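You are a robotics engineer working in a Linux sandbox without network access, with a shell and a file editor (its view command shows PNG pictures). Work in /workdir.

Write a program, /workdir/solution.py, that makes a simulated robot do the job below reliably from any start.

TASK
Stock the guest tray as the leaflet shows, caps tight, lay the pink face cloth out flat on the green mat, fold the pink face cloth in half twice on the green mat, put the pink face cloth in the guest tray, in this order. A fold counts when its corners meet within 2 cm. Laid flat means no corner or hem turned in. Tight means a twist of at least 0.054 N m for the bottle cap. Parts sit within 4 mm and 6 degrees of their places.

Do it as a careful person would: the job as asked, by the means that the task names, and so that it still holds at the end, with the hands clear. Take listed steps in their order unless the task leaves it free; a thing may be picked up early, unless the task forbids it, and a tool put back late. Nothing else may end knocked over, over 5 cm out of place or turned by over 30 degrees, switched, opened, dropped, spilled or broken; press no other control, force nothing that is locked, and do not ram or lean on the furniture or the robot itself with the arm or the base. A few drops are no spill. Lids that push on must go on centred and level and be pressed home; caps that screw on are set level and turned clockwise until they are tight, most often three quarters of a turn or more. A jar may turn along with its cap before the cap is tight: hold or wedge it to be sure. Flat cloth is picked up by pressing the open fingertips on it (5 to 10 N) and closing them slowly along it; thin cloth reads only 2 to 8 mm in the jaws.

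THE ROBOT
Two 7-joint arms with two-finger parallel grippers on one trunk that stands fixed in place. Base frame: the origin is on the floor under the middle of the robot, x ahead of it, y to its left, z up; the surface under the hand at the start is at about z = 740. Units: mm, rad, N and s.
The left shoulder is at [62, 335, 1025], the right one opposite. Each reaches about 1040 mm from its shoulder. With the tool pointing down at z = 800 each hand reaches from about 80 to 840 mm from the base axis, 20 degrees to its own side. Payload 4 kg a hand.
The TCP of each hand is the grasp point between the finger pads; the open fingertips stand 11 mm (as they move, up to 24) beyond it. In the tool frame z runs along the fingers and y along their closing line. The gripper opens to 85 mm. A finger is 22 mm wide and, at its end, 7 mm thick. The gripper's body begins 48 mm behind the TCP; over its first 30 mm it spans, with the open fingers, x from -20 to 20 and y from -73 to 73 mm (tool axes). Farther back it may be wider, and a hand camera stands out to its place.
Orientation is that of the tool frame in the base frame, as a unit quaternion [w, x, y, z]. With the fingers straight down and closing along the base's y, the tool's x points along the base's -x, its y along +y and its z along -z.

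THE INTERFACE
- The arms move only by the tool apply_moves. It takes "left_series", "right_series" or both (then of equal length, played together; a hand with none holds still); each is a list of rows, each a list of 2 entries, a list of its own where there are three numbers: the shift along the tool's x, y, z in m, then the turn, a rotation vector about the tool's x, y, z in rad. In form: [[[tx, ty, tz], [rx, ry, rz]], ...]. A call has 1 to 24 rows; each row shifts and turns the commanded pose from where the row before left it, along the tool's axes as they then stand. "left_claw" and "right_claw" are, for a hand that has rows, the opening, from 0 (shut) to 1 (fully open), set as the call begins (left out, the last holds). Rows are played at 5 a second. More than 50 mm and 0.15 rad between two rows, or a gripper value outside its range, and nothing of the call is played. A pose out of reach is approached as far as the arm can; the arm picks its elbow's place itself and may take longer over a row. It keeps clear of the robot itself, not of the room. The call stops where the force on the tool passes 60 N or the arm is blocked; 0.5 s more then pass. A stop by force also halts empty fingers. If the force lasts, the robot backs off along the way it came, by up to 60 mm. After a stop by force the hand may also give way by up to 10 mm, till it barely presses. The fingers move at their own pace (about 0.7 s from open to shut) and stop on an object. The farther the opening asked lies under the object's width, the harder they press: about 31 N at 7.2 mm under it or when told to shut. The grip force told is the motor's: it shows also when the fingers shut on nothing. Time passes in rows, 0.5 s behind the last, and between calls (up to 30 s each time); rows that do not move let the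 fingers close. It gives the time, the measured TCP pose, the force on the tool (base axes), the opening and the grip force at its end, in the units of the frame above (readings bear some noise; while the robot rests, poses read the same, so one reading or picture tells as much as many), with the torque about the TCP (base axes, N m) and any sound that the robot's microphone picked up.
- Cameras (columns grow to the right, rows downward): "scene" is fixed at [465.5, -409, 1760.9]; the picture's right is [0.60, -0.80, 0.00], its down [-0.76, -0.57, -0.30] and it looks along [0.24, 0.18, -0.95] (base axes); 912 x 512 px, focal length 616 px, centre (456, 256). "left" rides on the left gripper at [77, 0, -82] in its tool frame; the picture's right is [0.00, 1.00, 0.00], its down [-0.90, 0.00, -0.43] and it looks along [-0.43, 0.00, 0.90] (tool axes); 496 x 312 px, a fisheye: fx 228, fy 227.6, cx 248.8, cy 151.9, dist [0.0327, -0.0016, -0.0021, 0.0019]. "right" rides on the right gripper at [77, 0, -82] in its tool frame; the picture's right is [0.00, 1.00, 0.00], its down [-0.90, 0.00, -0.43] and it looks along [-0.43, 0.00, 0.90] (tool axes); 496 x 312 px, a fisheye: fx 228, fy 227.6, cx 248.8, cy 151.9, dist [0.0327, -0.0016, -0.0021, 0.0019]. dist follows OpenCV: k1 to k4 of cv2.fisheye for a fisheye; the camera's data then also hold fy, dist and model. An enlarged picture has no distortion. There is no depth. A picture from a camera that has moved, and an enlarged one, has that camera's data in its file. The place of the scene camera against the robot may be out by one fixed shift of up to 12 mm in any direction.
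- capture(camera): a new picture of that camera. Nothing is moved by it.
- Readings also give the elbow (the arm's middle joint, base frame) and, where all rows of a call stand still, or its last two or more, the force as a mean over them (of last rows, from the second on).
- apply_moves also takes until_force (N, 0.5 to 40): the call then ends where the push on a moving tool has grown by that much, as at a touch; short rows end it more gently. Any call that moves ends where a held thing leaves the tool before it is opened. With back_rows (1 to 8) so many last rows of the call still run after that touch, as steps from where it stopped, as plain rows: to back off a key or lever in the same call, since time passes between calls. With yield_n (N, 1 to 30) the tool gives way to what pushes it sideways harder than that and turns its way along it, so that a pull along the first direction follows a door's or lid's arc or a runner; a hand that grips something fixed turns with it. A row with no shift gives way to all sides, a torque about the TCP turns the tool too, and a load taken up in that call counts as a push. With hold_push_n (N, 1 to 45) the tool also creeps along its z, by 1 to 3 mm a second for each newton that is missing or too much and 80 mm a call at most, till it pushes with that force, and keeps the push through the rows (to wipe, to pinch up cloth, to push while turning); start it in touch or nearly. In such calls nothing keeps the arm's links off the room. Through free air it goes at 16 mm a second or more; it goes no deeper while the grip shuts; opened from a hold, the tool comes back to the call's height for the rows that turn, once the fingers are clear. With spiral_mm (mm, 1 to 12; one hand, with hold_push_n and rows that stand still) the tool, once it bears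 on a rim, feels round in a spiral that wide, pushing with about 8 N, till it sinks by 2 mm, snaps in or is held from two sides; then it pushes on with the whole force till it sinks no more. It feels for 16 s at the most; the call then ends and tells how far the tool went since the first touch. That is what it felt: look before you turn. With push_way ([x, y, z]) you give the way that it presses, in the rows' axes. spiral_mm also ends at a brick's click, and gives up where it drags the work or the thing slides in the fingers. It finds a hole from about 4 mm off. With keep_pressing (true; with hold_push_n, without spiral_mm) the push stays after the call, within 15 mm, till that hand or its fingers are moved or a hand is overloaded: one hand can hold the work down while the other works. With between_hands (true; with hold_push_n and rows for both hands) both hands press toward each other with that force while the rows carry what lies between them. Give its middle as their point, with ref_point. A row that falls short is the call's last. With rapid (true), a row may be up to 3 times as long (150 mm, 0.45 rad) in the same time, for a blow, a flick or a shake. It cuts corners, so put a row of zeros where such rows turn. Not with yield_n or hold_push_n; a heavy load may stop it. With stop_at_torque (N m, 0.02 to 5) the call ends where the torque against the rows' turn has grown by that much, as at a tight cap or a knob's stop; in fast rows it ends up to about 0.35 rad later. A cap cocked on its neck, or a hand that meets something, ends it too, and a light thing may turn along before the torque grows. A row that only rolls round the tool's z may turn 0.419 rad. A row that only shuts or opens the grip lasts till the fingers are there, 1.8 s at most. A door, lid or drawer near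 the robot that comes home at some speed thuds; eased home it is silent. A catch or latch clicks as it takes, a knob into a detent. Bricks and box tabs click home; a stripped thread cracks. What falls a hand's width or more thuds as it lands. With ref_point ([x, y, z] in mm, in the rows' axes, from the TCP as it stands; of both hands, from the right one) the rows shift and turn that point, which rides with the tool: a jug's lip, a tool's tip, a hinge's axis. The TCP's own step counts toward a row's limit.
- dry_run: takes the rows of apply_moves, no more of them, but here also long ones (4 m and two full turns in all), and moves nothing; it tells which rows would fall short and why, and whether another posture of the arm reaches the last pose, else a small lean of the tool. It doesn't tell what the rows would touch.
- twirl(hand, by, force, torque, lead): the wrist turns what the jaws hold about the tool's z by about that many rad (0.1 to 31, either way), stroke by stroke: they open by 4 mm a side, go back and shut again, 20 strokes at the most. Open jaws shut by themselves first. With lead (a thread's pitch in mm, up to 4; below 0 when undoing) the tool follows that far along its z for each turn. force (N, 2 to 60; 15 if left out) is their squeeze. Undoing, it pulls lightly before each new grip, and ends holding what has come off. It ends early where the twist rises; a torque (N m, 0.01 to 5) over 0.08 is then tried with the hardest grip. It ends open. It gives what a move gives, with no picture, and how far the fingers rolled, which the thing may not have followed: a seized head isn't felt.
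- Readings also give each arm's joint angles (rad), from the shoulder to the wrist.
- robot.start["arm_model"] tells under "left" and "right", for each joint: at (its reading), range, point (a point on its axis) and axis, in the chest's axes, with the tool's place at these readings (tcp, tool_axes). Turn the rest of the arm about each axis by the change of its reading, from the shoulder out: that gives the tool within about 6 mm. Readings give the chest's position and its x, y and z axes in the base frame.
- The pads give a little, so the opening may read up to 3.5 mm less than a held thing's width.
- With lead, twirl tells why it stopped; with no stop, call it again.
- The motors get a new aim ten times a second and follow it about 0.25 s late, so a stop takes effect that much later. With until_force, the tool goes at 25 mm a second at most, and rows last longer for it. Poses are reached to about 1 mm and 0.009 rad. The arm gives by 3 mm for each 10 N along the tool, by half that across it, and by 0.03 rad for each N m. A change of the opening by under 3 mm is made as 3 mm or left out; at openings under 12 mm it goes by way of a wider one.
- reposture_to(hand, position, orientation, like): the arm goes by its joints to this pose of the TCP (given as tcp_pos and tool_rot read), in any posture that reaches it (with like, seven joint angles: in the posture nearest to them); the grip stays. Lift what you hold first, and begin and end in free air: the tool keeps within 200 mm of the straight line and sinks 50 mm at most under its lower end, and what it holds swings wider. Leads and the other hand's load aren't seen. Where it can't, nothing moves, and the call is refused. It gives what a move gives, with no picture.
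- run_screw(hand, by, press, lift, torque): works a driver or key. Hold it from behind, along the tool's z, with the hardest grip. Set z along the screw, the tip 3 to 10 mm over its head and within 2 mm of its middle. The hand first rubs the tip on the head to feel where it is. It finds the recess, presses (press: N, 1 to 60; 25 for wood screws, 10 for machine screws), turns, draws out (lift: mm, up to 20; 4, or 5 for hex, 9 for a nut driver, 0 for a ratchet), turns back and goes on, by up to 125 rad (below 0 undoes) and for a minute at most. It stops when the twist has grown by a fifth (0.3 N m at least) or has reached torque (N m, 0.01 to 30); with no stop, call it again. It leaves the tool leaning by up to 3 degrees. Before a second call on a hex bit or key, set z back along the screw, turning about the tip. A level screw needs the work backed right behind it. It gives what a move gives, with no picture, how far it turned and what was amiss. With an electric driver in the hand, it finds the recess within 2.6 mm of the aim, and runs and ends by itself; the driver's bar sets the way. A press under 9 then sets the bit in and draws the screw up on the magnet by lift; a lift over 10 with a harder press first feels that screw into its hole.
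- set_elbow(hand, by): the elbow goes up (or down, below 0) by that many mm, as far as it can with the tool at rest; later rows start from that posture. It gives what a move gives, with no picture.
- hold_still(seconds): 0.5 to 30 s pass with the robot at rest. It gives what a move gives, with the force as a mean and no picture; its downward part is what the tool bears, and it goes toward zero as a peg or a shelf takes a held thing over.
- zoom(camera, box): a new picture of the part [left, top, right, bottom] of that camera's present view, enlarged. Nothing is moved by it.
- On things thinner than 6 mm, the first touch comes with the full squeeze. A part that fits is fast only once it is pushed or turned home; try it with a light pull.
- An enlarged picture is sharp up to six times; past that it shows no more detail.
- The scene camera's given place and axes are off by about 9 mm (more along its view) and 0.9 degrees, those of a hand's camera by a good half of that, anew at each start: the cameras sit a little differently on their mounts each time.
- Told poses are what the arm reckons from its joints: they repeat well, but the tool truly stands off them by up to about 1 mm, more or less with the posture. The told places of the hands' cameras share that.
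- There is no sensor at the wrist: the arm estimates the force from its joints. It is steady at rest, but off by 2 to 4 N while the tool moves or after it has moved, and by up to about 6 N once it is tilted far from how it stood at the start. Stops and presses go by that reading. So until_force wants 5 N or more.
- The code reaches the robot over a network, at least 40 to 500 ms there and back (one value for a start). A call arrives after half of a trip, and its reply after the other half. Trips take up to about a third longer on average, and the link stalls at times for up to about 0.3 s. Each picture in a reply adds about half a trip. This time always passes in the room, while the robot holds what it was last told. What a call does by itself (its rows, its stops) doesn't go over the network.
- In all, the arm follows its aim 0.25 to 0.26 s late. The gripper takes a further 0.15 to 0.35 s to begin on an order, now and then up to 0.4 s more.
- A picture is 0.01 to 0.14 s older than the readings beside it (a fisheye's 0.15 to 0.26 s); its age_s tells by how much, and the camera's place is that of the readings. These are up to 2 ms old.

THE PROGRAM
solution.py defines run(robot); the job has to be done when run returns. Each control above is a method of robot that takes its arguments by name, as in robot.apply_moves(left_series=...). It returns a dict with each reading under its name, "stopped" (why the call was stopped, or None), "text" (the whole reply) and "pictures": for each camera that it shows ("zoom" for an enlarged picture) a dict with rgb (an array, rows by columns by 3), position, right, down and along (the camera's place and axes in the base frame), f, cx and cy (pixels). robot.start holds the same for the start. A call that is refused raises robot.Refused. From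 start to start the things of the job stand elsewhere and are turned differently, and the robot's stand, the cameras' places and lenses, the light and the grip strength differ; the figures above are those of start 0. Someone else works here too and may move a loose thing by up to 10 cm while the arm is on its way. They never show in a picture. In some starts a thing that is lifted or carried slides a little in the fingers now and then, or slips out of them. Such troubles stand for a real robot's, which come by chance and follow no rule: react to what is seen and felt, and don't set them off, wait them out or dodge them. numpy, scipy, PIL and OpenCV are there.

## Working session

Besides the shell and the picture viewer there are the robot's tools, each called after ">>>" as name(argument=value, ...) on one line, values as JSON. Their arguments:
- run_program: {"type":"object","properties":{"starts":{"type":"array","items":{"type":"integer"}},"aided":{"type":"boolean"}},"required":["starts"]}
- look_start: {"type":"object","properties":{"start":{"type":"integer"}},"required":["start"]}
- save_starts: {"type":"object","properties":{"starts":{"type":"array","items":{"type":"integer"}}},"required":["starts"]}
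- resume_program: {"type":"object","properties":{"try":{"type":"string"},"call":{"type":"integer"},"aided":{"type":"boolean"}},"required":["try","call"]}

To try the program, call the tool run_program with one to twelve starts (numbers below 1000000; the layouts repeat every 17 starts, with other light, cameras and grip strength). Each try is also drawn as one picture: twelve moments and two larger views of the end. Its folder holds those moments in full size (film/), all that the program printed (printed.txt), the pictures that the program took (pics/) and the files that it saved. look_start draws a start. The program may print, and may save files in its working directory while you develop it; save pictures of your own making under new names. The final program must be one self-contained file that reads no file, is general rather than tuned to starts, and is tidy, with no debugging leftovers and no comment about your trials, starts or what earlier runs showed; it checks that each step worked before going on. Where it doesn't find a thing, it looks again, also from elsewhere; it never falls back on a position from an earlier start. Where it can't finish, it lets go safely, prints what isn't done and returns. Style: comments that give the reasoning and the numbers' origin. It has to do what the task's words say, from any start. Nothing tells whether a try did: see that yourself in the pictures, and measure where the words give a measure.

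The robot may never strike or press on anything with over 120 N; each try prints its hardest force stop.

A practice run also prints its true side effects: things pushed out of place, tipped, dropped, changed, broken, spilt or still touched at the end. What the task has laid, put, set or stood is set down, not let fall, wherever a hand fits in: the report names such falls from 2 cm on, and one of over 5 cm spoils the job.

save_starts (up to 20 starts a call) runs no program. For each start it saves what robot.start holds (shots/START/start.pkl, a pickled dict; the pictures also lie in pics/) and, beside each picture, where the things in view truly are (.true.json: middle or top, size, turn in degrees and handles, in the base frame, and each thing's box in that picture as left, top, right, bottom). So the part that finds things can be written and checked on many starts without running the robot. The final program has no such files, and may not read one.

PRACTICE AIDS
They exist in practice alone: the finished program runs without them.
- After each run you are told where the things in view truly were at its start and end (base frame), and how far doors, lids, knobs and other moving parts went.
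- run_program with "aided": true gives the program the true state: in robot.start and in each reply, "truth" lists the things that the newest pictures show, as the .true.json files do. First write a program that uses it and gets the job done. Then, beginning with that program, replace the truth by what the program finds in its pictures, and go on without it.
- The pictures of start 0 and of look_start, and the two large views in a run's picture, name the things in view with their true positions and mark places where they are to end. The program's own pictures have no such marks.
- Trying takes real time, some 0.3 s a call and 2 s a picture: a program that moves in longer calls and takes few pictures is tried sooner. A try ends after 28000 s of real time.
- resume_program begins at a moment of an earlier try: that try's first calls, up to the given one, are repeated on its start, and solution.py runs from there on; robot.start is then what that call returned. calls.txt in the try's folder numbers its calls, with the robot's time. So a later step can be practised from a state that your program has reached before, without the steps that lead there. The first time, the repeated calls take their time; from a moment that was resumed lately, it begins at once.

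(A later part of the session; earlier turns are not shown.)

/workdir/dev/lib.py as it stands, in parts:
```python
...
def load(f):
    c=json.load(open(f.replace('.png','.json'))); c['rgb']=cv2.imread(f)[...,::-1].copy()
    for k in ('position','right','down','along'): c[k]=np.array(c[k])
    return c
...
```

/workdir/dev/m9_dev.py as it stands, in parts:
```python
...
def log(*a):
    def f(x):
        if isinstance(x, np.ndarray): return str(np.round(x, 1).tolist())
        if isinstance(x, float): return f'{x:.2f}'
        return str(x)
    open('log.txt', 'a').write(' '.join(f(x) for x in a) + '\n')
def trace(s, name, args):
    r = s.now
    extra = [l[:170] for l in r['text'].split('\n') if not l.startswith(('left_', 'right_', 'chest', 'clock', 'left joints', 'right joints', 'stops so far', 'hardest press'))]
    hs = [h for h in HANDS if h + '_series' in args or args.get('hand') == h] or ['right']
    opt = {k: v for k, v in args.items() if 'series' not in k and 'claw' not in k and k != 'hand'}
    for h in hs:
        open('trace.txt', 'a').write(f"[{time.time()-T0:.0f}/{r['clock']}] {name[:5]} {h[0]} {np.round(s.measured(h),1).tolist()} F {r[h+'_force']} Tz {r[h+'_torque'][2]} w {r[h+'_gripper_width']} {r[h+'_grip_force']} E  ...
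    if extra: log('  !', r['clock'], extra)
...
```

>>> run_program(starts=[100,101,102,103,104,105,106,107,109,111,112,113], aided=true)

```text
start 100: the program ran to its end; ended at 339 s after 253 calls; force stops 0; side effects: pressed on wallx+ with the arm or base; picture: runs/024_start100/film.png
truly, at the start (base frame, mm): guest tray middle [482.0, -468.0, 750.0], turned 98.0 degrees; little shampoo bottle middle [424.0, -393.0, 780.0], turned 98.0 degrees; little lotion bottle middle [439.0, -490.0, 780.0], turned 98.0 degrees; round soap middle [511.0, -385.0, 757.0], turned 98.0 degrees; bottle cap middle [478.0, -440.0, 753.0], turned 98.0 degrees; bottle cap middle [534.0, -480.0, 753.0], turned 98.0 degrees; pink face cloth middle [772.0, -533.0, 761.0], its own corners [[790.0, -457.0, 749.0], [716.0, -523.0, 743.0], [752.0, -673.0, 743.0], [860.0, -473.0, 745.0]], 34% lying open; green mat top [640.0, -215.0, 740.0], turned -90.0 degrees; guest tray inside top [477.0, -435.0, 745.0], turned 98.0 degrees; yellow t-shirt middle [624.0, 54.0, 763.0], its own corners (two of the hem, then the upper outer ends) [[535.0, 35.0, 742.0], [605.0, -24.0, 755.0], [679.0, -33.0, 751.0], [589.0, 156.0, 741.0]], the middle of its top edge [731.0, 22.0, 754.0], 24% lying open
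truly, at the end (base frame, mm): guest tray middle [482.0, -467.0, 750.0], turned 98.0 degrees; little shampoo bottle middle [436.0, -567.0, 780.0], turned 99.0 degrees; little lotion bottle middle [489.0, -560.0, 780.0], turned 70.0 degrees; round soap middle [511.0, -384.0, 757.0], turned 98.0 degrees; bottle cap middle [478.0, -440.0, 753.0], turned 98.0 degrees; bottle cap middle [489.0, -560.0, 814.0], turned -110.0 degrees; pink face cloth middle [772.0, -533.0, 761.0], its own corners [[790.0, -457.0, 749.0], [716.0, -523.0, 743.0], [752.0, -673.0, 743.0], [860.0, -473.0, 745.0]], 34% lying open; green mat top [640.0, -215.0, 740.0], turned -90.0 degrees; guest tray inside top [477.0, -434.0, 745.0], turned 98.0 degrees; folded blue t-shirt middle [611.0, 294.0, 770.0], turned -89.0 degrees; folded blue t-shirt middle [607.0, 287.0, 750.0], turned -91.0 degrees; yellow t-shirt middle [624.0, 54.0, 763.0], its own corners (two of the hem, then the upper outer ends) [[535.0, 35.0, 742.0], [605.0, -24.0, 755.0], [679.0, -33.0, 751.0], [589.0, 156.0, 741.0]], the middle of its top edge [731.0, 22.0, 754.0], 24% lying open
the cap of the lotion is not on tight

start 101: the program ran to its end; ended at 240 s after 176 calls; force stops 0; side effects: none; picture: runs/024_start101/film.png
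truly, at the start (base frame, mm): guest tray middle [482.0, -415.0, 750.0], turned -126.0 degrees; little shampoo bottle middle [470.0, -509.0, 780.0], turned -126.0 degrees; little lotion bottle middle [528.0, -430.0, 780.0], turned -126.0 degrees; round soap middle [403.0, -454.0, 757.0], turned -126.0 degrees; bottle cap middle [465.0, -438.0, 753.0], turned -126.0 degrees; bottle cap middle [454.0, -369.0, 753.0], turned -126.0 degrees; pink face cloth middle [748.0, -421.0, 762.0], its own corners [[758.0, -341.0, 744.0], [696.0, -420.0, 743.0], [755.0, -561.0, 743.0], [831.0, -352.0, 744.0]], 33% lying open; green mat top [640.0, -115.0, 740.0], turned -90.0 degrees; guest tray inside top [462.0, -442.0, 745.0], turned -126.0 degrees; yellow t-shirt middle [624.0, 154.0, 763.0], its own corners (two of the hem, then the upper outer ends) [[535.0, 135.0, 742.0], [605.0, 76.0, 755.0], [679.0, 67.0, 751.0], [589.0, 256.0, 741.0]], the middle of its top edge [731.0, 122.0, 754.0], 24% lying open
truly, at the end (base frame, mm): guest tray middle [478.0, -404.0, 750.0], turned -124.0 degrees; little shampoo bottle middle [579.0, -361.0, 780.0], turned -124.0 degrees; little lotion bottle middle [538.0, -358.0, 771.0], turned -171.0 degrees; round soap middle [401.0, -447.0, 757.0], turned -124.0 degrees; bottle cap middle [543.0, -392.0, 771.0], turned -171.0 degrees; bottle cap middle [448.0, -360.0, 753.0], turned -125.0 degrees; pink face cloth middle [748.0, -421.0, 762.0], its own corners [[758.0, -341.0, 744.0], [696.0, -420.0, 743.0], [755.0, -561.0, 743.0], [831.0, -352.0, 744.0]], 33% lying open; green mat top [640.0, -115.0, 740.0], turned -90.0 degrees; guest tray inside top [459.0, -432.0, 745.0], turned -124.0 degrees; folded blue t-shirt middle [611.0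, 394.0, 770.0], turned -89.0 degrees; folded blue t-shirt middle [607.0, 387.0, 750.0], turned -91.0 degrees; yellow t-shirt middle [624.0, 154.0, 763.0], its own corners (two of the hem, then the upper outer ends) [[535.0, 135.0, 742.0], [605.0, 76.0, 755.0], [679.0, 67.0, 751.0], [589.0, 256.0, 741.0]], the middle of its top edge [731.0, 122.0, 754.0], 24% lying open
the cap of the lotion is not on tight

start 102: the program ran to its end; ended at 176 s after 129 calls; force stops 0; side effects: none; picture: runs/024_start102/film.png
truly, at the start (base frame, mm): guest tray middle [530.0, -300.0, 750.0], turned 70.0 degrees; little shampoo bottle middle [514.0, -206.0, 780.0], turned 70.0 degrees; little lotion bottle middle [481.0, -299.0, 780.0], turned 70.0 degrees; round soap middle [595.0, -240.0, 757.0], turned 70.0 degrees; bottle cap middle [539.0, -273.0, 753.0], turned 70.0 degrees; bottle cap middle [570.0, -335.0, 753.0], turned 70.0 degrees; pink face cloth middle [792.0, -425.0, 761.0], its own corners [[814.0, -353.0, 744.0], [739.0, -418.0, 743.0], [773.0, -565.0, 743.0], [892.0, -369.0, 744.0]], 33% lying open; green mat top [640.0, -115.0, 740.0], turned -90.0 degrees; guest tray inside top [541.0, -268.0, 745.0], turned 70.0 degrees; yellow t-shirt middle [624.0, 155.0, 763.0], its own corners (two of the hem, then the upper outer ends) [[535.0, 135.0, 742.0], [605.0, 76.0, 755.0], [679.0, 67.0, 751.0], [589.0, 256.0, 741.0]], the middle of its top edge [731.0, 122.0, 754.0], 24% lying open
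truly, at the end (base frame, mm): guest tray middle [530.0, -300.0, 750.0], turned 70.0 degrees; little shampoo bottle middle [442.0, -366.0, 780.0], turned 70.0 degrees; little lotion bottle middle [491.0, -384.0, 780.0], turned 68.0 degrees; round soap middle [595.0, -240.0, 757.0], turned 70.0 degrees; bottle cap middle [491.0, -384.0, 816.0], turned 151.0 degrees; bottle cap middle [570.0, -335.0, 753.0], turned 70.0 degrees; pink face cloth middle [792.0, -425.0, 761.0], its own corners [[814.0, -353.0, 744.0], [739.0, -418.0, 743.0], [773.0, -565.0, 743.0], [892.0, -369.0, 744.0]], 33% lying open; green mat top [640.0, -115.0, 740.0], turned -90.0 degrees; guest tray inside top [541.0, -268.0, 745.0], turned 70.0 degrees; folded blue t-shirt middle [611.0, 394.0, 770.0], turned -89.0 degrees; folded blue t-shirt middle [607.0, 387.0, 750.0], turned -91.0 degrees; yellow t-shirt middle [624.0, 155.0, 763.0], its own corners (two of the hem, then the upper outer ends) [[535.0, 135.0, 742.0], [605.0, 76.0, 755.0], [679.0, 67.0, 751.0], [589.0, 256.0, 741.0]], the middle of its top edge [731.0, 122.0, 754.0], 24% lying open
the cap of the lotion is not on tight

start 103: the program ran to its end; ended at 306 s after 173 calls; force stops 0; side effects: none; picture: runs/024_start103/film.png
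truly, at the start (base frame, mm): guest tray middle [461.0, -379.0, 750.0], turned -162.0 degrees; little shampoo bottle middle [396.0, -449.0, 780.0], turned -162.0 degrees; little lotion bottle middle [490.0, -418.0, 780.0], turned -162.0 degrees; round soap middle [374.0, -364.0, 757.0], turned -162.0 degrees; bottle cap middle [434.0, -388.0, 753.0], turned -162.0 degrees; bottle cap middle [464.0, -325.0, 753.0], turned -162.0 degrees; pink face cloth middle [770.0, -436.0, 761.0], its own corners [[791.0, -364.0, 743.0], [716.0, -425.0, 743.0], [737.0, -574.0, 743.0], [875.0, -385.0, 744.0]], 35% lying open; green mat top [640.0, -115.0, 740.0], turned -90.0 degrees; guest tray inside top [429.0, -390.0, 745.0], turned -162.0 degrees; yellow t-shirt middle [624.0, 154.0, 763.0], its own corners (two of the hem, then the upper outer ends) [[535.0, 135.0, 742.0], [605.0, 76.0, 755.0], [679.0, 67.0, 751.0], [589.0, 256.0, 741.0]], the middle of its top edge [731.0, 122.0, 754.0], 24% lying open
truly, at the end (base frame, mm): guest tray middle [454.0, -369.0, 750.0], turned -159.0 degrees; little shampoo bottle middle [562.0, -391.0, 780.0], turned -159.0 degrees; little lotion bottle middle [554.0, -355.0, 781.0], turned -37.0 degrees; round soap middle [367.0, -359.0, 757.0], turned -159.0 degrees; bottle cap middle [429.0, -379.0, 753.0], turned -159.0 degrees; bottle cap middle [567.0, -370.0, 809.0], turned 162.0 degrees; pink face cloth middle [770.0, -436.0, 761.0], its own corners [[791.0, -364.0, 743.0], [716.0, -425.0, 743.0], [737.0, -574.0, 743.0], [875.0, -385.0, 744.0]], 35% lying open; green mat top [640.0, -115.0, 740.0], turned -90.0 degrees; guest tray inside top [423.0, -381.0, 745.0], turned -159.0 degrees; folded blue t-shirt middle [611.0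, 394.0, 770.0], turned -89.0 degrees; folded blue t-shirt middle [607.0, 387.0, 750.0], turned -91.0 degrees; yellow t-shirt middle [624.0, 154.0, 763.0], its own corners (two of the hem, then the upper outer ends) [[535.0, 135.0, 742.0], [605.0, 76.0, 755.0], [679.0, 67.0, 751.0], [589.0, 256.0, 741.0]], the middle of its top edge [731.0, 122.0, 754.0], 24% lying open
the cap of the lotion is not on tight

start 104: the program ran to its end; ended at 181 s after 108 calls; force stops 0; side effects: none; picture: runs/024_start104/film.png
truly, at the start (base frame, mm): guest tray middle [545.0, -383.0, 750.0], turned 69.0 degrees; little shampoo bottle middle [531.0, -289.0, 780.0], turned 69.0 degrees; little lotion bottle middle [496.0, -382.0, 780.0], turned 69.0 degrees; round soap middle [611.0, -325.0, 757.0], turned 69.0 degrees; bottle cap middle [555.0, -357.0, 753.0], turned 69.0 degrees; bottle cap middle [584.0, -420.0, 753.0], turned 69.0 degrees; pink face cloth middle [850.0, -446.0, 763.0], its own corners [[855.0, -372.0, 745.0], [803.0, -455.0, 743.0], [880.0, -582.0, 743.0], [922.0, -366.0, 744.0]], 32% lying open; green mat top [690.0, -165.0, 740.0], turned -90.0 degrees; guest tray inside top [557.0, -352.0, 745.0], turned 69.0 degrees; yellow t-shirt middle [674.0, 104.0, 763.0], its own corners (two of the hem, then the upper outer ends) [[585.0, 85.0, 742.0], [655.0, 26.0, 755.0], [729.0, 17.0, 751.0], [639.0, 206.0, 741.0]], the middle of its top edge [781.0, 72.0, 754.0], 24% lying open
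truly, at the end (base frame, mm): guest tray middle [545.0, -383.0, 750.0], turned 69.0 degrees; little shampoo bottle middle [456.0, -447.0, 780.0], turned 69.0 degrees; little lotion bottle middle [504.0, -465.0, 780.0], turned 69.0 degrees; round soap middle [611.0, -325.0, 757.0], turned 69.0 degrees; bottle cap middle [555.0, -357.0, 753.0], turned 69.0 degrees; bottle cap middle [504.0, -465.0, 818.0], turned 69.0 degrees; pink face cloth middle [850.0, -446.0, 763.0], its own corners [[855.0, -372.0, 745.0], [803.0, -455.0, 743.0], [880.0, -582.0, 743.0], [922.0, -366.0, 744.0]], 32% lying open; green mat top [690.0, -165.0, 740.0], turned -90.0 degrees; guest tray inside top [557.0, -352.0, 745.0], turned 69.0 degrees; folded blue t-shirt middle [661.0, 344.0, 770.0], turned -89.0 degrees; folded blue t-shirt middle [657.0, 337.0, 750.0], turned -91.0 degrees
the cap of the lotion is not on tight

start 105: the program ran to its end; ended at 660 s after 512 calls; force stops 0; side effects: pressed on wallx+ with the arm or base; picture: runs/024_start105/film.png
truly, at the start (base frame, mm): guest tray middle [508.0, -359.0, 750.0], turned -54.0 degrees; little shampoo bottle middle [593.0, -400.0, 780.0], turned -54.0 degrees; little lotion bottle middle [536.0, -319.0, 780.0], turned -54.0 degrees; round soap middle [520.0, -446.0, 757.0], turned -54.0 degrees; bottle cap middle [524.0, -382.0, 753.0], turned -54.0 degrees; bottle cap middle [455.0, -372.0, 753.0], turned -54.0 degrees; pink face cloth middle [772.0, -415.0, 762.0], its own corners [[813.0, -356.0, 746.0], [722.0, -398.0, 743.0], [730.0, -549.0, 743.0], [871.0, -377.0, 744.0]], 32% lying open; green mat top [640.0, -115.0, 740.0], turned -90.0 degrees; guest tray inside top [527.0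, -386.0, 745.0], turned -54.0 degrees; yellow t-shirt middle [624.0, 154.0, 763.0], its own corners (two of the hem, then the upper outer ends) [[535.0, 135.0, 742.0], [605.0, 76.0, 755.0], [679.0, 67.0, 751.0], [589.0, 256.0, 741.0]], the middle of its top edge [731.0, 122.0, 754.0], 24% lying open
truly, at the end (base frame, mm): guest tray middle [480.0, -383.0, 750.0], turned -32.0 degrees; little shampoo bottle middle [434.0, -284.0, 780.0], turned -33.0 degrees; little lotion bottle middle [406.0, -327.0, 780.0], turned -35.0 degrees; round soap middle [375.0, -379.0, 757.0], turned -31.0 degrees; bottle cap middle [434.0, -284.0, 814.0], turned 147.0 degrees; bottle cap middle [406.0, -327.0, 814.0], turned 146.0 degrees; pink face cloth middle [772.0, -415.0, 762.0], its own corners [[813.0, -356.0, 746.0], [722.0, -398.0, 743.0], [730.0, -549.0, 743.0], [871.0, -377.0, 744.0]], 32% lying open; green mat top [640.0, -115.0, 740.0], turned -90.0 degrees; guest tray inside top [508.0, -401.0, 745.0], turned -32.0 degrees; folded blue t-shirt middle [611.0, 394.0, 770.0], turned -89.0 degrees; folded blue t-shirt middle [607.0, 387.0, 750.0], turned -91.0 degrees; yellow t-shirt middle [624.0, 154.0, 763.0], its own corners (two of the hem, then the upper outer ends) [[535.0, 135.0, 742.0], [605.0, 76.0, 755.0], [679.0, 67.0, 751.0], [589.0, 256.0, 741.0]], the middle of its top edge [731.0, 122.0, 754.0], 24% lying open

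start 106: the program ran to its end; ended at 206 s after 130 calls; force stops 0; side effects: none; picture: runs/024_start106/film.png
truly, at the start (base frame, mm): guest tray middle [453.0, -431.0, 750.0], turned -165.0 degrees; little shampoo bottle middle [385.0, -496.0, 780.0], turned -165.0 degrees; little lotion bottle middle [480.0, -471.0, 780.0], turned -165.0 degrees; round soap middle [367.0, -411.0, 757.0], turned -165.0 degrees; bottle cap middle [426.0, -438.0, 753.0], turned -165.0 degrees; bottle cap middle [460.0, -377.0, 753.0], turned -165.0 degrees; pink face cloth middle [808.0, -403.0, 760.0], its own corners [[818.0, -329.0, 743.0], [752.0, -403.0, 743.0], [808.0, -546.0, 743.0], [891.0, -325.0, 744.0]], 35% lying open; green mat top [640.0, -115.0, 740.0], turned -90.0 degrees; guest tray inside top [421.0, -439.0, 745.0], turned -165.0 degrees; yellow t-shirt middle [624.0, 155.0, 763.0], its own corners (two of the hem, then the upper outer ends) [[535.0, 135.0, 742.0], [605.0, 76.0, 755.0], [679.0, 67.0, 751.0], [589.0, 256.0, 741.0]], the middle of its top edge [731.0, 122.0, 754.0], 24% lying open
truly, at the end (base frame, mm): guest tray middle [446.0, -419.0, 750.0], turned -162.0 degrees; little shampoo bottle middle [552.0, -447.0, 780.0], turned -162.0 degrees; little lotion bottle middle [547.0, -411.0, 781.0], turned -159.0 degrees; round soap middle [360.0, -405.0, 757.0], turned -161.0 degrees; bottle cap middle [420.0, -429.0, 753.0], turned -162.0 degrees; bottle cap middle [561.0, -427.0, 810.0], turned -82.0 degrees; pink face cloth middle [808.0, -403.0, 760.0], its own corners [[818.0, -329.0, 743.0], [752.0, -403.0, 743.0], [808.0, -546.0, 743.0], [891.0, -325.0, 744.0]], 35% lying open; green mat top [640.0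, -115.0, 740.0], turned -90.0 degrees; guest tray inside top [414.0, -430.0, 745.0], turned -162.0 degrees; folded blue t-shirt middle [611.0, 394.0, 770.0], turned -89.0 degrees; folded blue t-shirt middle [607.0, 387.0, 750.0], turned -91.0 degrees; yellow t-shirt middle [624.0, 155.0, 763.0], its own corners (two of the hem, then the upper outer ends) [[535.0, 135.0, 742.0], [605.0, 76.0, 755.0], [679.0, 67.0, 751.0], [589.0, 256.0, 741.0]], the middle of its top edge [731.0, 122.0, 754.0], 24% lying open
the cap of the lotion is not on tight

start 107: the program ran to its end; ended at 555 s after 359 calls; force stops 0; side effects: none; picture: runs/024_start107/film.png
truly, at the start (base frame, mm): guest tray middle [552.0, -374.0, 750.0], turned -89.0 degrees; little shampoo bottle middle [600.0, -455.0, 780.0], turned -89.0 degrees; little lotion bottle middle [597.0, -356.0, 780.0], turned -89.0 degrees; round soap middle [512.0, -452.0, 757.0], turned -89.0 degrees; bottle cap middle [552.0, -402.0, 753.0], turned -89.0 degrees; bottle cap middle [501.0, -355.0, 753.0], turned -89.0 degrees; pink face cloth middle [756.0, -453.0, 760.0], its own corners [[775.0, -377.0, 747.0], [700.0, -442.0, 743.0], [732.0, -596.0, 743.0], [850.0, -390.0, 744.0]], 35% lying open; green mat top [640.0, -165.0, 740.0], turned -90.0 degrees; guest tray inside top [552.0, -407.0, 745.0], turned -89.0 degrees; yellow t-shirt middle [624.0, 104.0, 763.0], its own corners (two of the hem, then the upper outer ends) [[535.0, 85.0, 742.0], [605.0, 26.0, 755.0], [679.0, 17.0, 751.0], [589.0, 206.0, 741.0]], the middle of its top edge [731.0, 72.0, 754.0], 24% lying open; guest tray leaflet middle [932.0, -58.0, 873.0], turned -101.0 degrees
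truly, at the end (base frame, mm): guest tray middle [553.0, -482.0, 750.0], turned -89.0 degrees; little shampoo bottle middle [612.0, -389.0, 780.0], turned -94.0 degrees; little lotion bottle middle [560.0, -390.0, 780.0], turned -97.0 degrees; round soap middle [500.0, -392.0, 757.0], turned -89.0 degrees; bottle cap middle [612.0, -389.0, 814.0], turned 75.0 degrees; bottle cap middle [560.0, -390.0, 814.0], turned 84.0 degrees; pink face cloth middle [756.0, -453.0, 760.0], its own corners [[775.0, -377.0, 747.0], [700.0, -442.0, 743.0], [732.0, -596.0, 743.0], [850.0, -390.0, 744.0]], 35% lying open; green mat top [640.0, -165.0, 740.0], turned -90.0 degrees; guest tray inside top [554.0, -516.0, 745.0], turned -89.0 degrees; folded blue t-shirt middle [611.0, 344.0, 770.0], turned -89.0 degrees; folded blue t-shirt middle [607.0, 337.0, 750.0], turned -91.0 degrees; yellow t-shirt middle [624.0, 104.0, 763.0], its own corners (two of the hem, then the upper outer ends) [[535.0, 85.0, 742.0], [605.0, 26.0, 755.0], [679.0, 17.0, 751.0], [589.0, 206.0, 741.0]], the middle of its top edge [731.0, 72.0, 754.0], 24% lying open

start 109: the program ran to its end; ended at 249 s after 193 calls; force stops 0; side effects: pressed on wallx+ with the arm or base; picture: runs/024_start109/film.png
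truly, at the start (base frame, mm): guest tray middle [532.0, -358.0, 750.0], turned 97.0 degrees; little shampoo bottle middle [477.0, -281.0, 780.0], turned 97.0 degrees; little lotion bottle middle [488.0, -379.0, 780.0], turned 97.0 degrees; round soap middle [564.0, -276.0, 757.0], turned 97.0 degrees; bottle cap middle [529.0, -330.0, 753.0], turned 97.0 degrees; bottle cap middle [584.0, -372.0, 753.0], turned 97.0 degrees; pink face cloth middle [756.0, -453.0, 760.0], its own corners [[775.0, -377.0, 747.0], [700.0, -441.0, 743.0], [732.0, -595.0, 743.0], [850.0, -390.0, 744.0]], 35% lying open; green mat top [640.0, -165.0, 740.0], turned -90.0 degrees; guest tray inside top [528.0, -325.0, 745.0], turned 97.0 degrees; yellow t-shirt middle [624.0, 105.0, 763.0], its own corners (two of the hem, then the upper outer ends) [[535.0, 85.0, 742.0], [605.0, 26.0, 755.0], [679.0, 17.0, 751.0], [589.0, 206.0, 741.0]], the middle of its top edge [731.0, 72.0, 754.0], 24% lying open
truly, at the end (base frame, mm): guest tray middle [532.0, -358.0, 750.0], turned 97.0 degrees; little shampoo bottle middle [483.0, -456.0, 780.0], turned 96.0 degrees; little lotion bottle middle [536.0, -451.0, 780.0], turned 76.0 degrees; round soap middle [564.0, -276.0, 757.0], turned 97.0 degrees; bottle cap middle [536.0, -451.0, 814.0], turned -104.0 degrees; bottle cap middle [584.0, -372.0, 753.0], turned 97.0 degrees; pink face cloth middle [756.0, -453.0, 760.0], its own corners [[775.0, -377.0, 747.0], [700.0, -441.0, 743.0], [732.0, -595.0, 743.0], [850.0, -390.0, 744.0]], 35% lying open; green mat top [640.0, -165.0, 740.0], turned -90.0 degrees; guest tray inside top [528.0, -325.0, 745.0], turned 97.0 degrees; folded blue t-shirt middle [611.0, 344.0, 770.0], turned -89.0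 degrees; folded blue t-shirt middle [607.0, 337.0, 750.0], turned -91.0 degrees; yellow t-shirt middle [624.0, 105.0, 763.0], its own corners (two of the hem, then the upper outer ends) [[535.0, 85.0, 742.0], [605.0, 26.0, 755.0], [679.0, 17.0, 751.0], [589.0, 206.0, 741.0]], the middle of its top edge [731.0, 72.0, 754.0], 24% lying open
the cap of the lotion is not on tight

start 111: the program ran to its end; ended at 233 s after 165 calls; force stops 0; side effects: none; picture: runs/024_start111/film.png
truly, at the start (base frame, mm): guest tray middle [541.0, -324.0, 750.0], turned -171.0 degrees; little shampoo bottle middle [466.0, -383.0, 780.0], turned -171.0 degrees; little lotion bottle middle [564.0, -367.0, 780.0], turned -171.0 degrees; round soap middle [457.0, -296.0, 757.0], turned -171.0 degrees; bottle cap middle [513.0, -329.0, 753.0], turned -171.0 degrees; bottle cap middle [553.0, -272.0, 753.0], turned -171.0 degrees; pink face cloth middle [789.0, -379.0, 762.0], its own corners [[808.0, -309.0, 743.0], [733.0, -378.0, 743.0], [788.0, -521.0, 743.0], [858.0, -311.0, 749.0]], 33% lying open; green mat top [640.0, -115.0, 740.0], turned -90.0 degrees; guest tray inside top [508.0, -329.0, 745.0], turned -171.0 degrees; yellow t-shirt middle [624.0, 154.0, 763.0], its own corners (two of the hem, then the upper outer ends) [[535.0, 135.0, 742.0], [605.0, 76.0, 755.0], [679.0, 67.0, 751.0], [589.0, 256.0, 741.0]], the middle of its top edge [731.0, 122.0, 754.0], 24% lying open
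truly, at the end (base frame, mm): guest tray middle [542.0, -324.0, 750.0], turned -171.0 degrees; little shampoo bottle middle [642.0, -369.0, 780.0], turned -171.0 degrees; little lotion bottle middle [634.0, -317.0, 780.0], turned -102.0 degrees; round soap middle [458.0, -296.0, 757.0], turned -171.0 degrees; bottle cap middle [514.0, -328.0, 753.0], turned -171.0 degrees; bottle cap middle [634.0, -317.0, 814.0], turned 79.0 degrees; pink face cloth middle [789.0, -379.0, 762.0], its own corners [[808.0, -309.0, 743.0], [733.0, -378.0, 743.0], [788.0, -521.0, 743.0], [858.0, -311.0, 749.0]], 33% lying open; green mat top [640.0, -115.0, 740.0], turned -90.0 degrees; guest tray inside top [509.0, -329.0, 745.0], turned -171.0 degrees; guest tray leaflet middle [965.0, -155.0, 873.0], turned -91.0 degrees; folded blue t-shirt middle [611.0, 394.0, 770.0], turned -89.0 degrees; folded blue t-shirt middle [607.0, 387.0, 750.0], turned -91.0 degrees; yellow t-shirt middle [624.0, 154.0, 763.0], its own corners (two of the hem, then the upper outer ends) [[535.0, 135.0, 742.0], [605.0, 76.0, 755.0], [679.0, 67.0, 751.0], [589.0, 256.0, 741.0]], the middle of its top edge [731.0, 122.0, 754.0], 24% lying open
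the cap of the lotion is not on tight

start 112: the program ran to its end; ended at 204 s after 139 calls; force stops 0; side effects: none; picture: runs/024_start112/film.png
truly, at the start (base frame, mm): guest tray middle [485.0, -407.0, 750.0], turned 104.0 degrees; little shampoo bottle middle [420.0, -338.0, 780.0], turned 104.0 degrees; little lotion bottle middle [444.0, -434.0, 780.0], turned 104.0 degrees; round soap middle [505.0, -321.0, 757.0], turned 104.0 degrees; bottle cap middle [478.0, -380.0, 753.0], turned 104.0 degrees; bottle cap middle [538.0, -414.0, 753.0], turned 104.0 degrees; pink face cloth middle [805.0, -405.0, 762.0], its own corners [[806.0, -327.0, 746.0], [753.0, -410.0, 743.0], [825.0, -545.0, 743.0], [881.0, -325.0, 744.0]], 33% lying open; green mat top [640.0, -115.0, 740.0], turned -90.0 degrees; guest tray inside top [476.0, -374.0, 745.0], turned 104.0 degrees; yellow t-shirt middle [624.0, 154.0, 763.0], its own corners (two of the hem, then the upper outer ends) [[535.0, 135.0, 742.0], [605.0, 76.0, 755.0], [679.0, 67.0, 751.0], [589.0, 256.0, 741.0]], the middle of its top edge [731.0, 122.0, 754.0], 24% lying open
truly, at the end (base frame, mm): guest tray middle [485.0, -355.0, 750.0], turned 104.0 degrees; little shampoo bottle middle [450.0, -459.0, 780.0], turned 105.0 degrees; little lotion bottle middle [500.0, -446.0, 780.0], turned 104.0 degrees; round soap middle [505.0, -270.0, 757.0], turned 104.0 degrees; bottle cap middle [500.0, -446.0, 816.0], turned 180.0 degrees; bottle cap middle [539.0, -362.0, 753.0], turned 104.0 degrees; pink face cloth middle [805.0, -405.0, 762.0], its own corners [[806.0, -327.0, 746.0], [753.0, -410.0, 743.0], [825.0, -545.0, 743.0], [881.0, -325.0, 744.0]], 33% lying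 open; green mat top [640.0, -115.0, 740.0], turned -90.0 degrees; guest tray inside top [477.0, -323.0, 745.0], turned 104.0 degrees; folded blue t-shirt middle [611.0, 394.0, 770.0], turned -89.0 degrees; folded blue t-shirt middle [607.0, 387.0, 750.0], turned -91.0 degrees; yellow t-shirt middle [624.0, 154.0, 763.0], its own corners (two of the hem, then the upper outer ends) [[535.0, 135.0, 742.0], [605.0, 76.0, 755.0], [679.0, 67.0, 751.0], [589.0, 256.0, 741.0]], the middle of its top edge [731.0, 122.0, 754.0], 24% lying open
the cap of the lotion is not on tight

start 113: the program ran to its end; ended at 339 s after 221 calls; force stops 0; side effects: pressed on wallx+ with the arm or base; picture: runs/024_start113/film.png
truly, at the start (base frame, mm): guest tray middle [555.0, -536.0, 750.0], turned 124.0 degrees; little shampoo bottle middle [470.0, -494.0, 780.0], turned 124.0 degrees; little lotion bottle middle [526.0, -575.0, 780.0], turned 124.0 degrees; round soap middle [545.0, -448.0, 757.0], turned 124.0 degrees; bottle cap middle [539.0, -513.0, 753.0], turned 124.0 degrees; bottle cap middle [608.0, -524.0, 753.0], turned 124.0 degrees; pink face cloth middle [838.0, -513.0, 762.0], its own corners [[885.0, -456.0, 745.0], [790.0, -488.0, 743.0], [785.0, -643.0, 743.0], [941.0, -484.0, 744.0]], 33% lying open; green mat top [690.0, -215.0, 740.0], turned -90.0 degrees; guest tray inside top [536.0, -508.0, 745.0], turned 124.0 degrees; yellow t-shirt middle [674.0, 55.0, 763.0], its own corners (two of the hem, then the upper outer ends) [[585.0, 35.0, 742.0], [655.0, -24.0, 755.0], [729.0, -33.0, 751.0], [639.0, 156.0, 741.0]], the middle of its top edge [781.0, 22.0, 754.0], 24% lying open
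truly, at the end (base frame, mm): guest tray middle [556.0, -458.0, 750.0], turned 125.0 degrees; little shampoo bottle middle [560.0, -567.0, 780.0], turned 126.0 degrees; little lotion bottle middle [603.0, -537.0, 780.0], turned 75.0 degrees; round soap middle [545.0, -370.0, 757.0], turned 125.0 degrees; bottle cap middle [540.0, -435.0, 753.0], turned 125.0 degrees; bottle cap middle [603.0, -537.0, 814.0], turned -105.0 degrees; pink face cloth middle [838.0, -513.0, 762.0], its own corners [[885.0, -456.0, 745.0], [790.0, -488.0, 743.0], [785.0, -643.0, 743.0], [941.0, -484.0, 744.0]], 33% lying open; green mat top [690.0, -215.0, 740.0], turned -90.0 degrees; guest tray inside top [537.0, -430.0, 745.0], turned 125.0 degrees; folded blue t-shirt middle [661.0, 294.0, 770.0], turned -89.0 degrees; folded blue t-shirt middle [657.0, 287.0, 750.0], turned -91.0 degrees
the cap of the lotion is not on tight
```

```bash
cd /workdir; cat > dev/sl.sh <<'E'
#!/bin/bash
# sl.sh run pattern: short logs
for d in /workdir/runs/$1*; do echo "== ${d##*start}"; grep -E "$2" $d/log.txt | grep -v "changed by as much" | sed -e 's/\.0\+\b//g' -e 's/, /,/g' -e 's/np.float64//g' | cut -c1-${3:-150}; done
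E
bash dev/sl.sh 024 'inspect|lowered|!' | head -150
```

```text
== 100
 lowered [-0,-0,0.1,0.3,0,-0.1]
 lowered [-0,0.3,0,0,-0.4,0.2]
 lowered [0.6,-0.6,-0.1,0.2,0.2,-0.1]
  ! 143.50 ['the right upper arm leant on something,up to 18 N','stopped in row 5 (right hand): the arm was blocked (upper arm on something outside); 
  ! 144.30 ['the right upper arm leant on something,up to 7 N']
  ! 146.70 ['the right upper arm leant on something,up to 113 N','stopped in row 2 (right hand): the arm was blocked (upper arm on something outside);
 inspect 4 [-0.5,0.1,824.3] 4 [(98,780,0),(99,818,0)]
  ! 149.40 ['the right upper arm leant on something,up to 39 N']
  ! 150.40 ['the right upper arm leant on something,up to 60 N']
  ! 153 ['the right upper arm leant on something,up to 102 N']
  ! 175.50 ['the right upper arm leant on something,up to 113 N','stopped in row 2 (right hand): the arm was blocked (upper arm on something outside);
  ! 179.20 ['the right upper arm leant on something,up to 111 N','stopped in row 3 (right hand): the arm was blocked (upper arm on something outside);
 inspect 4 [1.6,-0.5,821.9] 0 [(96,780,0),(179,816,0)]
  ! 183.10 ['the right upper arm leant on something,up to 108 N','stopped in row 6 (right hand): the arm was blocked (upper arm on something outside);
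  ! 184.10 ['the right upper arm leant on something,up to 25 N']
  ! 185.10 ['the right upper arm leant on something,up to 33 N']
  ! 186.10 ['the right upper arm leant on something,up to 46 N']
  ! 187.30 ['the right upper arm leant on something,up to 48 N']
  ! 188.70 ['the right upper arm leant on something,up to 58 N']
  ! 189.60 ['the right upper arm leant on something,up to 86 N','stopped in row 1 (right hand): the arm was blocked (upper arm on something outside); 
  ! 190.80 ['the right upper arm leant on something,up to 49 N']
  ! 192.20 ['the right upper arm leant on something,up to 31 N']
  ! 201 ['the right upper arm leant on something,up to 38 N','stopped in row 5 (right hand): the arm was blocked (upper arm on something outside); the
  ! 204.70 ['the right upper arm leant on something,up to 109 N','stopped in row 3 (right hand): the arm was blocked (upper arm on something outside);
 inspect 4 [-0,-0.8,822.3] 1 [(96,780,0),(178,816,0)]
  ! 207.30 ['the right upper arm leant on something,up to 39 N']
  ! 209 ['the right upper arm leant on something,up to 113 N','stopped in row 2 (right hand): the arm was blocked (upper arm on something outside); th
  ! 210 ['the right upper arm leant on something,up to 47 N']
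  ! 211 ['the right upper arm leant on something,up to 50 N']
  ! 212.40 ['the right upper arm leant on something,up to 54 N']
  ! 213.80 ['the right upper arm leant on something,up to 54 N']
  ! 214.90 ['the right upper arm leant on something,up to 71 N','stopped in row 2 (right hand): the arm was blocked (upper arm on something outside); 
  ! 216.10 ['the right upper arm leant on something,up to 27 N']
  ! 217.50 ['the right upper arm leant on something,up to 29 N']
  ! 230.80 ['the right upper arm leant on something,up to 118 N','stopped in row 3 (right hand): the arm was blocked (upper arm on something outside);
 inspect 4 [-0.2,-0.2,821.9] 2 [(96,780,0),(174,816,0)]
  ! 233.70 ['the right upper arm leant on something,up to 21 N']
  ! 234.70 ['the right upper arm leant on something,up to 28 N']
  ! 235.70 ['the right upper arm leant on something,up to 41 N']
  ! 236.70 ['the right upper arm leant on something,up to 45 N']
  ! 238.10 ['the right upper arm leant on something,up to 48 N']
  ! 239.50 ['the right upper arm leant on something,up to 48 N']
  ! 240.50 ['the right upper arm leant on something,up to 54 N','stopped in row 2 (right hand): the arm was blocked (upper arm on something outside); 
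  ! 241.70 ['the right upper arm leant on something,up to 16 N']
  ! 243.10 ['the right upper arm leant on something,up to 24 N']
  ! 256.20 ['the right upper arm leant on something,up to 115 N','stopped in row 4 (right hand): the arm was blocked (upper arm on something outside);
  ! 257 ['the right upper arm leant on something,up to 49 N']
 inspect 4 [-0,0.1,821.8] 2 [(96,780,0),(169,816,0)]
  ! 259.90 ['the right upper arm leant on something,up to 115 N','stopped in row 5 (right hand): the arm was blocked (upper arm on something outside);
  ! 260.90 ['the right upper arm leant on something,up to 25 N']
  ! 261.90 ['the right upper arm leant on something,up to 29 N']
  ! 262.90 ['the right upper arm leant on something,up to 39 N']
  ! 264.30 ['the right upper arm leant on something,up to 49 N']
  ! 265.80 ['the right upper arm leant on something,up to 48 N']
  ! 266.80 ['the right upper arm leant on something,up to 63 N','stopped in row 2 (right hand): the arm was blocked (upper arm on something outside); 
  ! 268 ['the right upper arm leant on something,up to 17 N']
  ! 269.40 ['the right upper arm leant on something,up to 19 N']
  ! 282.90 ['the right upper arm leant on something,up to 32 N','stopped in row 5 (right hand): the arm was blocked (upper arm on something outside); 
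 inspect 4 [0.1,-0.3,821.6] 1 [(96,780,0),(165,816,0)]
  ! 306.40 ['the right upper arm leant on something,up to 29 N','stopped in row 5 (right hand): the arm was blocked (upper arm on something outside); 
  ! 307.20 ['the right upper arm leant on something,up to 14 N']
  ! 309.80 ['the right upper arm leant on something,up to 118 N','stopped in row 2 (right hand): the arm was blocked (upper arm on something outside);
  ! 313.20 ['the right upper arm leant on something,up to 118 N','stopped in row 3 (right hand): the arm was blocked (upper arm on something outside);
 inspect 4 [0.6,0.7,819.9] 336 [(71,780,0),(-110,814,0)]
  ! 316.90 ['the right upper arm leant on something,up to 122 N','stopped in row 6 (right hand): the arm was blocked (upper arm on something outside);
  ! 317.90 ['the right upper arm leant on something,up to 28 N']
  ! 318.90 ['the right upper arm leant on something,up to 38 N']
  ! 319.90 ['the right upper arm leant on something,up to 52 N']
  ! 321.10 ['the right upper arm leant on something,up to 53 N']
  ! 322.50 ['the right upper arm leant on something,up to 57 N']
  ! 323.50 ['the right upper arm leant on something,up to 78 N','stopped in row 2 (right hand): the arm was blocked (upper arm on something outside); 
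  ! 324.50 ['the right upper arm leant on something,up to 48 N']
  ! 325.90 ['the right upper arm leant on something,up to 33 N']
  ! 334.30 ['the right upper arm leant on something,up to 48 N','stopped in row 5 (right hand): the arm was blocked (upper arm on something outside); 
  ! 337.70 ['the right upper arm leant on something,up to 115 N','stopped in row 3 (right hand): the arm was blocked; the commanded pose is now the me
 inspect 4 [0.2,-0.5,820] None [(70,780,0),(-110,814,0)]
== 101
  ! 22.50 ['right hand out of reach,approached as far as the arm can: row 1']
 lowered [-0.4,0.2,0.3,-0,-0,-0.1]
 lowered [0.3,-0.4,0.2,0.1,-0,0.4]
 lowered [-0.7,-0.2,0,0.1,-0,-0.1]
  ! 183.30 ['the right upper arm leant on something,up to 59 N','stopped in row 5 (right hand): the arm was blocked (upper arm on something outside); 
 inspect 4 [-0.5,0.6,826.1] 138 [(-127,780,0),(-126,818,0)]
  ! 205.90 ['the right upper arm leant on something,up to 73 N','stopped in row 3 (right hand): the arm was blocked (upper arm on something outside); 
  ! 206.80 ['the right upper arm leant on something,up to 51 N']
  ! 208.80 ['the right upper arm leant on something,up to 67 N','stopped in row 2 (right hand): the arm was blocked (upper arm on something outside); 
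 inspect 4 [1.7,-0.4,823.3] 147 [(-128,780,0),(-47,816,0)]
  ! 211.60 ['the right upper arm leant on something,up to 38 N']
  ! 213.60 ['the right upper arm leant on something,up to 73 N','stopped in row 2 (right hand): the arm was blocked (upper arm on something outside); 
  ! 224.90 ['right hand out of reach,approached as far as the arm can: row 20 (row 20: joint 7 at its end (1 is at the shoulder); short by 0 mm and 0.
  ! 235.70 ['the right upper arm leant on something,up to 18 N','stopped in row 5 (right hand): the arm was blocked (upper arm on something outside); 
  ! 236.50 ['the right upper arm leant on something,up to 11 N']
  ! 238.50 ['the right upper arm leant on something,up to 68 N','stopped in row 2 (right hand): the arm was blocked (upper arm on something outside); 
== 102
 lowered [-0.4,0.2,0,0.3,0.1,-0]
 lowered [-0.2,-0.1,0.4,-0.3,0.3,-0.1]
 lowered [0.5,-0.8,-0.3,-0.1,0.3,-0.3]
  ! 144.10 ['the right upper arm leant on something,up to 86 N','stopped in row 2 (right hand): the arm was blocked (upper arm on something outside); 
 inspect 4 [-0.3,-1.4,822.8] 344 [(71,780,0),(70,818,0)]
  ! 146.70 ['the right upper arm leant on something,up to 42 N']
  ! 148.60 ['the right upper arm leant on something,up to 78 N','stopped in row 2 (right hand): the arm was blocked (upper arm on something outside); 
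  ! 169.50 ['the right upper arm leant on something,up to 31 N','stopped in row 5 (right hand): the arm was blocked (upper arm on something outside); 
  ! 172.40 ['the right upper arm leant on something,up to 77 N','stopped in row 3 (right hand): the arm was blocked (upper arm on something outside); 
  ! 175.30 ['the right upper arm leant on something,up to 90 N','stopped in row 3 (right hand): the arm was blocked (upper arm on something outside); 
 inspect 4 [1.3,0.4,821.2] None [(68,780,0),(151,816,0)]
== 103
  ! 26.80 ['right hand out of reach,approached as far as the arm can: row 1']
 lowered [0.3,-0.6,-0.1,-0.2,-0.1,-0.1]
 lowered [0.3,0.3,-0.4,-0.2,-0,0.2]
  ! 138.10 ['right hand out of reach,approached as far as the arm can: row 1']
 lowered [-0.2,-0.2,-1.8,0.3,-0.4,0.3]
  ! 185.40 ['the right upper arm leant on something,up to 26 N']
  ! 186.60 ['the right upper arm leant on something,up to 28 N']
  ! 189.30 ['the right upper arm leant on something,up to 87 N','stopped in row 2 (right hand): the arm was blocked (upper arm on something outside); 
 inspect 4 [0.9,0.4,826.2] 102 [(-162,780,0),(-146,818,0)]
  ! 193.10 ['the right upper arm leant on something,up to 9 N']
  ! 194.30 ['the right upper arm leant on something,up to 15 N']
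  ! 195.70 ['the right upper arm leant on something,up to 11 N']
  ! 197 ['the right upper arm leant on something,up to 18 N']
  ! 198.70 ['the right upper arm leant on something,up to 17 N']
  ! 200.40 ['the right upper arm leant on something,up to 17 N']
  ! 208.60 ['the right upper arm leant on something,up to 13 N']
  ! 222.60 ['the right upper arm leant on something,up to 71 N','stopped in row 3 (right hand): the arm was blocked (upper arm on something outside); 
  ! 226.70 ['the right upper arm leant on something,up to 71 N','stopped in row 3 (right hand): the arm was blocked (upper arm on something outside); 
 inspect 4 [-0.6,-0.6,823.5] 110 [(-164,780,0),(-67,816,0)]
  ! 230.40 ['the right upper arm leant on something,up to 58 N']
  ! 233 ['the right upper arm leant on something,up to 62 N']
  ! 235.60 ['the right upper arm leant on something,up to 7 N']
  ! 237.50 ['the right upper arm leant on something,up to 8 N']
  ! 239.30 ['the right upper arm leant on something,up to 6 N']
  ! 246.80 ['right hand out of reach,approached as far as the arm can: row 22 (row 22: joint 7 at its end (1 is at the shoulder); short by 0 mm and 0.
  ! 260.70 ['the right upper arm leant on something,up to 26 N','stopped in row 5 (right hand): the arm was blocked (upper arm on something outside); 
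  ! 261.80 ['the right upper arm leant on something,up to 11 N']
  ! 264.60 ['the right upper arm leant on something,up to 75 N','stopped in row 2 (right hand): the arm was blocked (upper arm on something outside); 
 inspect 3 [2.4,-4.1,820.4] 124 [(-164,783,20),(46,814,20)]
  ! 268.50 ['the right upper arm leant on something,up to 26 N']
  ! 269.90 ['the right upper arm leant on something,up to 41 N']
  ! 271.20 ['the right upper arm leant on something,up to 58 N']
  ! 273.20 ['the right upper arm leant on something,up to 69 N','stopped in row 2 (right hand): the arm was blocked (upper arm on something outside); 
  ! 299.90 ['the right upper arm leant on something,up to 68 N','stopped in row 3 (right hand): the arm was blocked (upper arm on something outside); 
  ! 304 ['the right upper arm leant on something,up to 68 N','stopped in row 3 (right hand): the arm was blocked (upper arm on something outside); the
== 104
  ! 27.20 ['right hand out of reach,approached as far as the arm can: row 1']
 lowered [-0,-0.1,0.8,-0.3,0.1,-0]
 lowered [0.2,0.1,0.4,0.3,-0.1,0]
 lowered [-0.4,0.1,-0.2,0.2,-0.1,0.2]
  ! 175.20 ['the right upper arm leant on something,up to 33 N','stopped in row 5 (right hand): the arm was blocked (upper arm on something outside); 
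  ! 179.10 ['the right upper arm leant on something,up to 95 N','stopped in row 3 (right hand): the arm was blocked (upper arm on something outside); 
 inspect 4 [-0.5,1.3,825.3] None [(69,780,0),(69,818,0)]
```

```bash
cd /workdir && python3 - <<'E'
import re
def show(f,t0,t1):
    print(f)
    for l in open(f):
        m=re.match(r'\[\d+/([\d.]+)\] (\w+) (\w) (\[.*?\]) F (\[.*?\]).* E (\[.*?\]) (.*)',l)
        if m and t0<=float(m[1])<=t1:
            p=eval(m[4]); print(m[1],m[2],[round(x) for x in p[:4]],m[6],'HIT' if 'leant' in l else '', m[7][:14] if m[2]!='apply' else '')
show('runs/024_start102/trace.txt',0,45)
show('runs/024_start102/trace.txt',132,177)
show('runs/023_start22/trace.txt',0,225)
E
python3 - <<'E'
import pickle,json
s=pickle.load(open('/workdir/shots/0/start.pkl','rb')); print(json.dumps(s['arm_model']['right'])[:1500])
E
```

```text
runs/024_start102/trace.txt
1.3 apply [374, -46, 999, -180] [181, 193, 1404]  
1.3 apply [406, -420, 1063, -180] [155, -232, 1423]  
6.9 apply [330, 290, 970, -9] [53, 343, 1445]  
8.9 apply [541, -304, 960, -147] [261, -178, 1362]  
9.7 apply [541, -304, 960, -147] [261, -178, 1362]  
12.8 apply [540, -304, 901, -72] [270, -224, 1373]  
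13.6 apply [540, -304, 900, -72] [270, -224, 1373]  
17.0 apply [540, -304, 960, 18] [245, -284, 1400]  
17.8 apply [540, -304, 961, 18] [245, -284, 1400]  
21.1 apply [540, -304, 900, 108] [269, -329, 1390]  
21.9 apply [541, -304, 900, 108] [268, -329, 1390]  
33.3 apply [531, -300, 1040, 4] [219, -284, 1412]  
34.1 apply [531, -300, 1039, 4] [219, -284, 1412]  
36.6 apply [626, -138, 1079, 18] [141, -288, 1436]  
37.4 apply [626, -138, 1079, 18] [141, -288, 1436]  
39.9 apply [531, -300, 920, 3] [252, -276, 1396]  
40.7 apply [531, -300, 920, 4] [252, -276, 1396]  
43.3 apply [530, -299, 920, 4] [251, -276, 1396]  
44.1 apply [530, -299, 920, 4] [251, -276, 1396]  
runs/024_start102/trace.txt
132.2 apply [491, -384, 813, -20] [288, -316, 1378]  
133.6 apply [491, -384, 837, -20] [273, -315, 1387]  
135.8 apply [492, -384, 838, -137] [331, -134, 1280]  
136.6 apply [491, -384, 838, -137] [332, -135, 1280]  
138.6 apply [492, -384, 838, -47] [271, -335, 1389]  
139.4 apply [491, -384, 837, -47] [271, -335, 1389]  
141.3 apply [491, -384, 838, 43] [266, -533, 1331]  
142.1 apply [491, -383, 838, 43] [267, -532, 1331]  
144.1 apply [497, -377, 850, 56] [263, -526, 1337] HIT 
144.9 apply [497, -377, 850, 56] [263, -526, 1337]  
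146.7 apply [494, -384, 819, 56] [275, -536, 1322] HIT 
148.6 apply [494, -384, 818, 56] [276, -524, 1330] HIT 
149.6 apply [491, -384, 811, 56] [278, -528, 1325]  
150.6 apply [491, -385, 812, 56] [278, -529, 1325]  
151.8 apply [491, -385, 812, 56] [276, -530, 1326]  
153.2 apply [492, -385, 811, 56] [276, -529, 1326]  
160.9 apply [493, -386, 808, 136] [317, -212, 1337]  
162.6 apply [493, -386, 807, -224] [318, -212, 1336]  
164.0 apply [490, -384, 830, -224] [312, -185, 1329]  
165.9 apply [490, -384, 830, -137] [274, -349, 1387]  
166.7 apply [490, -384, 830, -137] [274, -349, 1387]  
169.5 apply [491, -384, 833, -52] [268, -525, 1334] HIT 
170.3 apply [491, -384, 833, -52] [268, -525, 1334]  
172.4 apply [497, -381, 845, -31] [267, -526, 1334] HIT 
173.2 apply [497, -380, 845, -31] [267, -526, 1334]  
175.3 apply [502, -374, 859, -10] [264, -525, 1337] HIT 
176.1 apply [502, -374, 859, -10] [264, -525, 1337]  
runs/023_start22/trace.txt
175.0 apply [555, -279, 812, 1] [324, -330, 1352]  
179.1 apply [556, -279, 811, -119] [316, -234, 1344]  
182.2 apply [554, -280, 805, -119] [319, -231, 1342]  
186.6 apply [554, -280, 808, 11] [326, -335, 1351]  
191.0 apply [554, -280, 812, 141] [344, -440, 1315]  
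192.6 apply [554, -280, 812, 141] [344, -440, 1315]  
194.2 apply [555, -279, 811, 141] [345, -439, 1315]  
200.5 apply [556, -280, 809, 301] [320, -278, 1351]  
202.8 apply [554, -279, 802, -59] [324, -277, 1348]  
206.6 apply [554, -280, 807, 45] [330, -358, 1346]  
210.3 apply [554, -280, 810, 141] [342, -435, 1319]  
211.8 apply [554, -280, 810, 141] [344, -432, 1318]  
213.4 apply [554, -280, 811, 141] [344, -432, 1318]  
215.0 apply [556, -279, 809, 141] [345, -431, 1317]  
221.0 twirl [554, -280, 809, 106] [338, -404, 1332]  {'by': 0.6, 'f
223.6 apply [554, -280, 809, 106] [338, -404, 1332]  
{"at": [0.41783, 0.36373, 1.00234, 1.77989, -0.33231, 1.18124, -2.4562], "range": [[-3.05433, 3.05433], [-2.19911, 2.19911], [-3.05433, 3.05433], [0.03491, 2.53073], [-3.05433, 3.05433], [-2.04204, 2.04204], [-3.05433, 3.05433]], "point": [[60.0, -330.0, -128.4], [62.2, -334.9, 0.0], [133.2, -310.4, 196.6], [204.8, -274.8, 391.3], [357.4, -391.3, 309.9], [433.4, -453.0, 269.5], [433.5, -452.5, 102.1]], "axis": [[0.0, 0.0, 1.0], [-0.4058, 0.914, 0.0], [-0.3252, -0.1444, -0.9346], [0.5014, 0.8116, -0.2998], [-0.7168, 0.5837, 0.3813], [0.632, 0.775, 0.0018], [0.0001, -0.0024, 1.0]], "slides": [false, false, false, false, false, false, false], "tcp": [433.5, -452.1, -40.0], "tool_axes": [[-1.0, -0.0012, 0.0001], [-0.0012, 1.0, 0.0024], [-0.0001, 0.0024, -1.0]]}
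```

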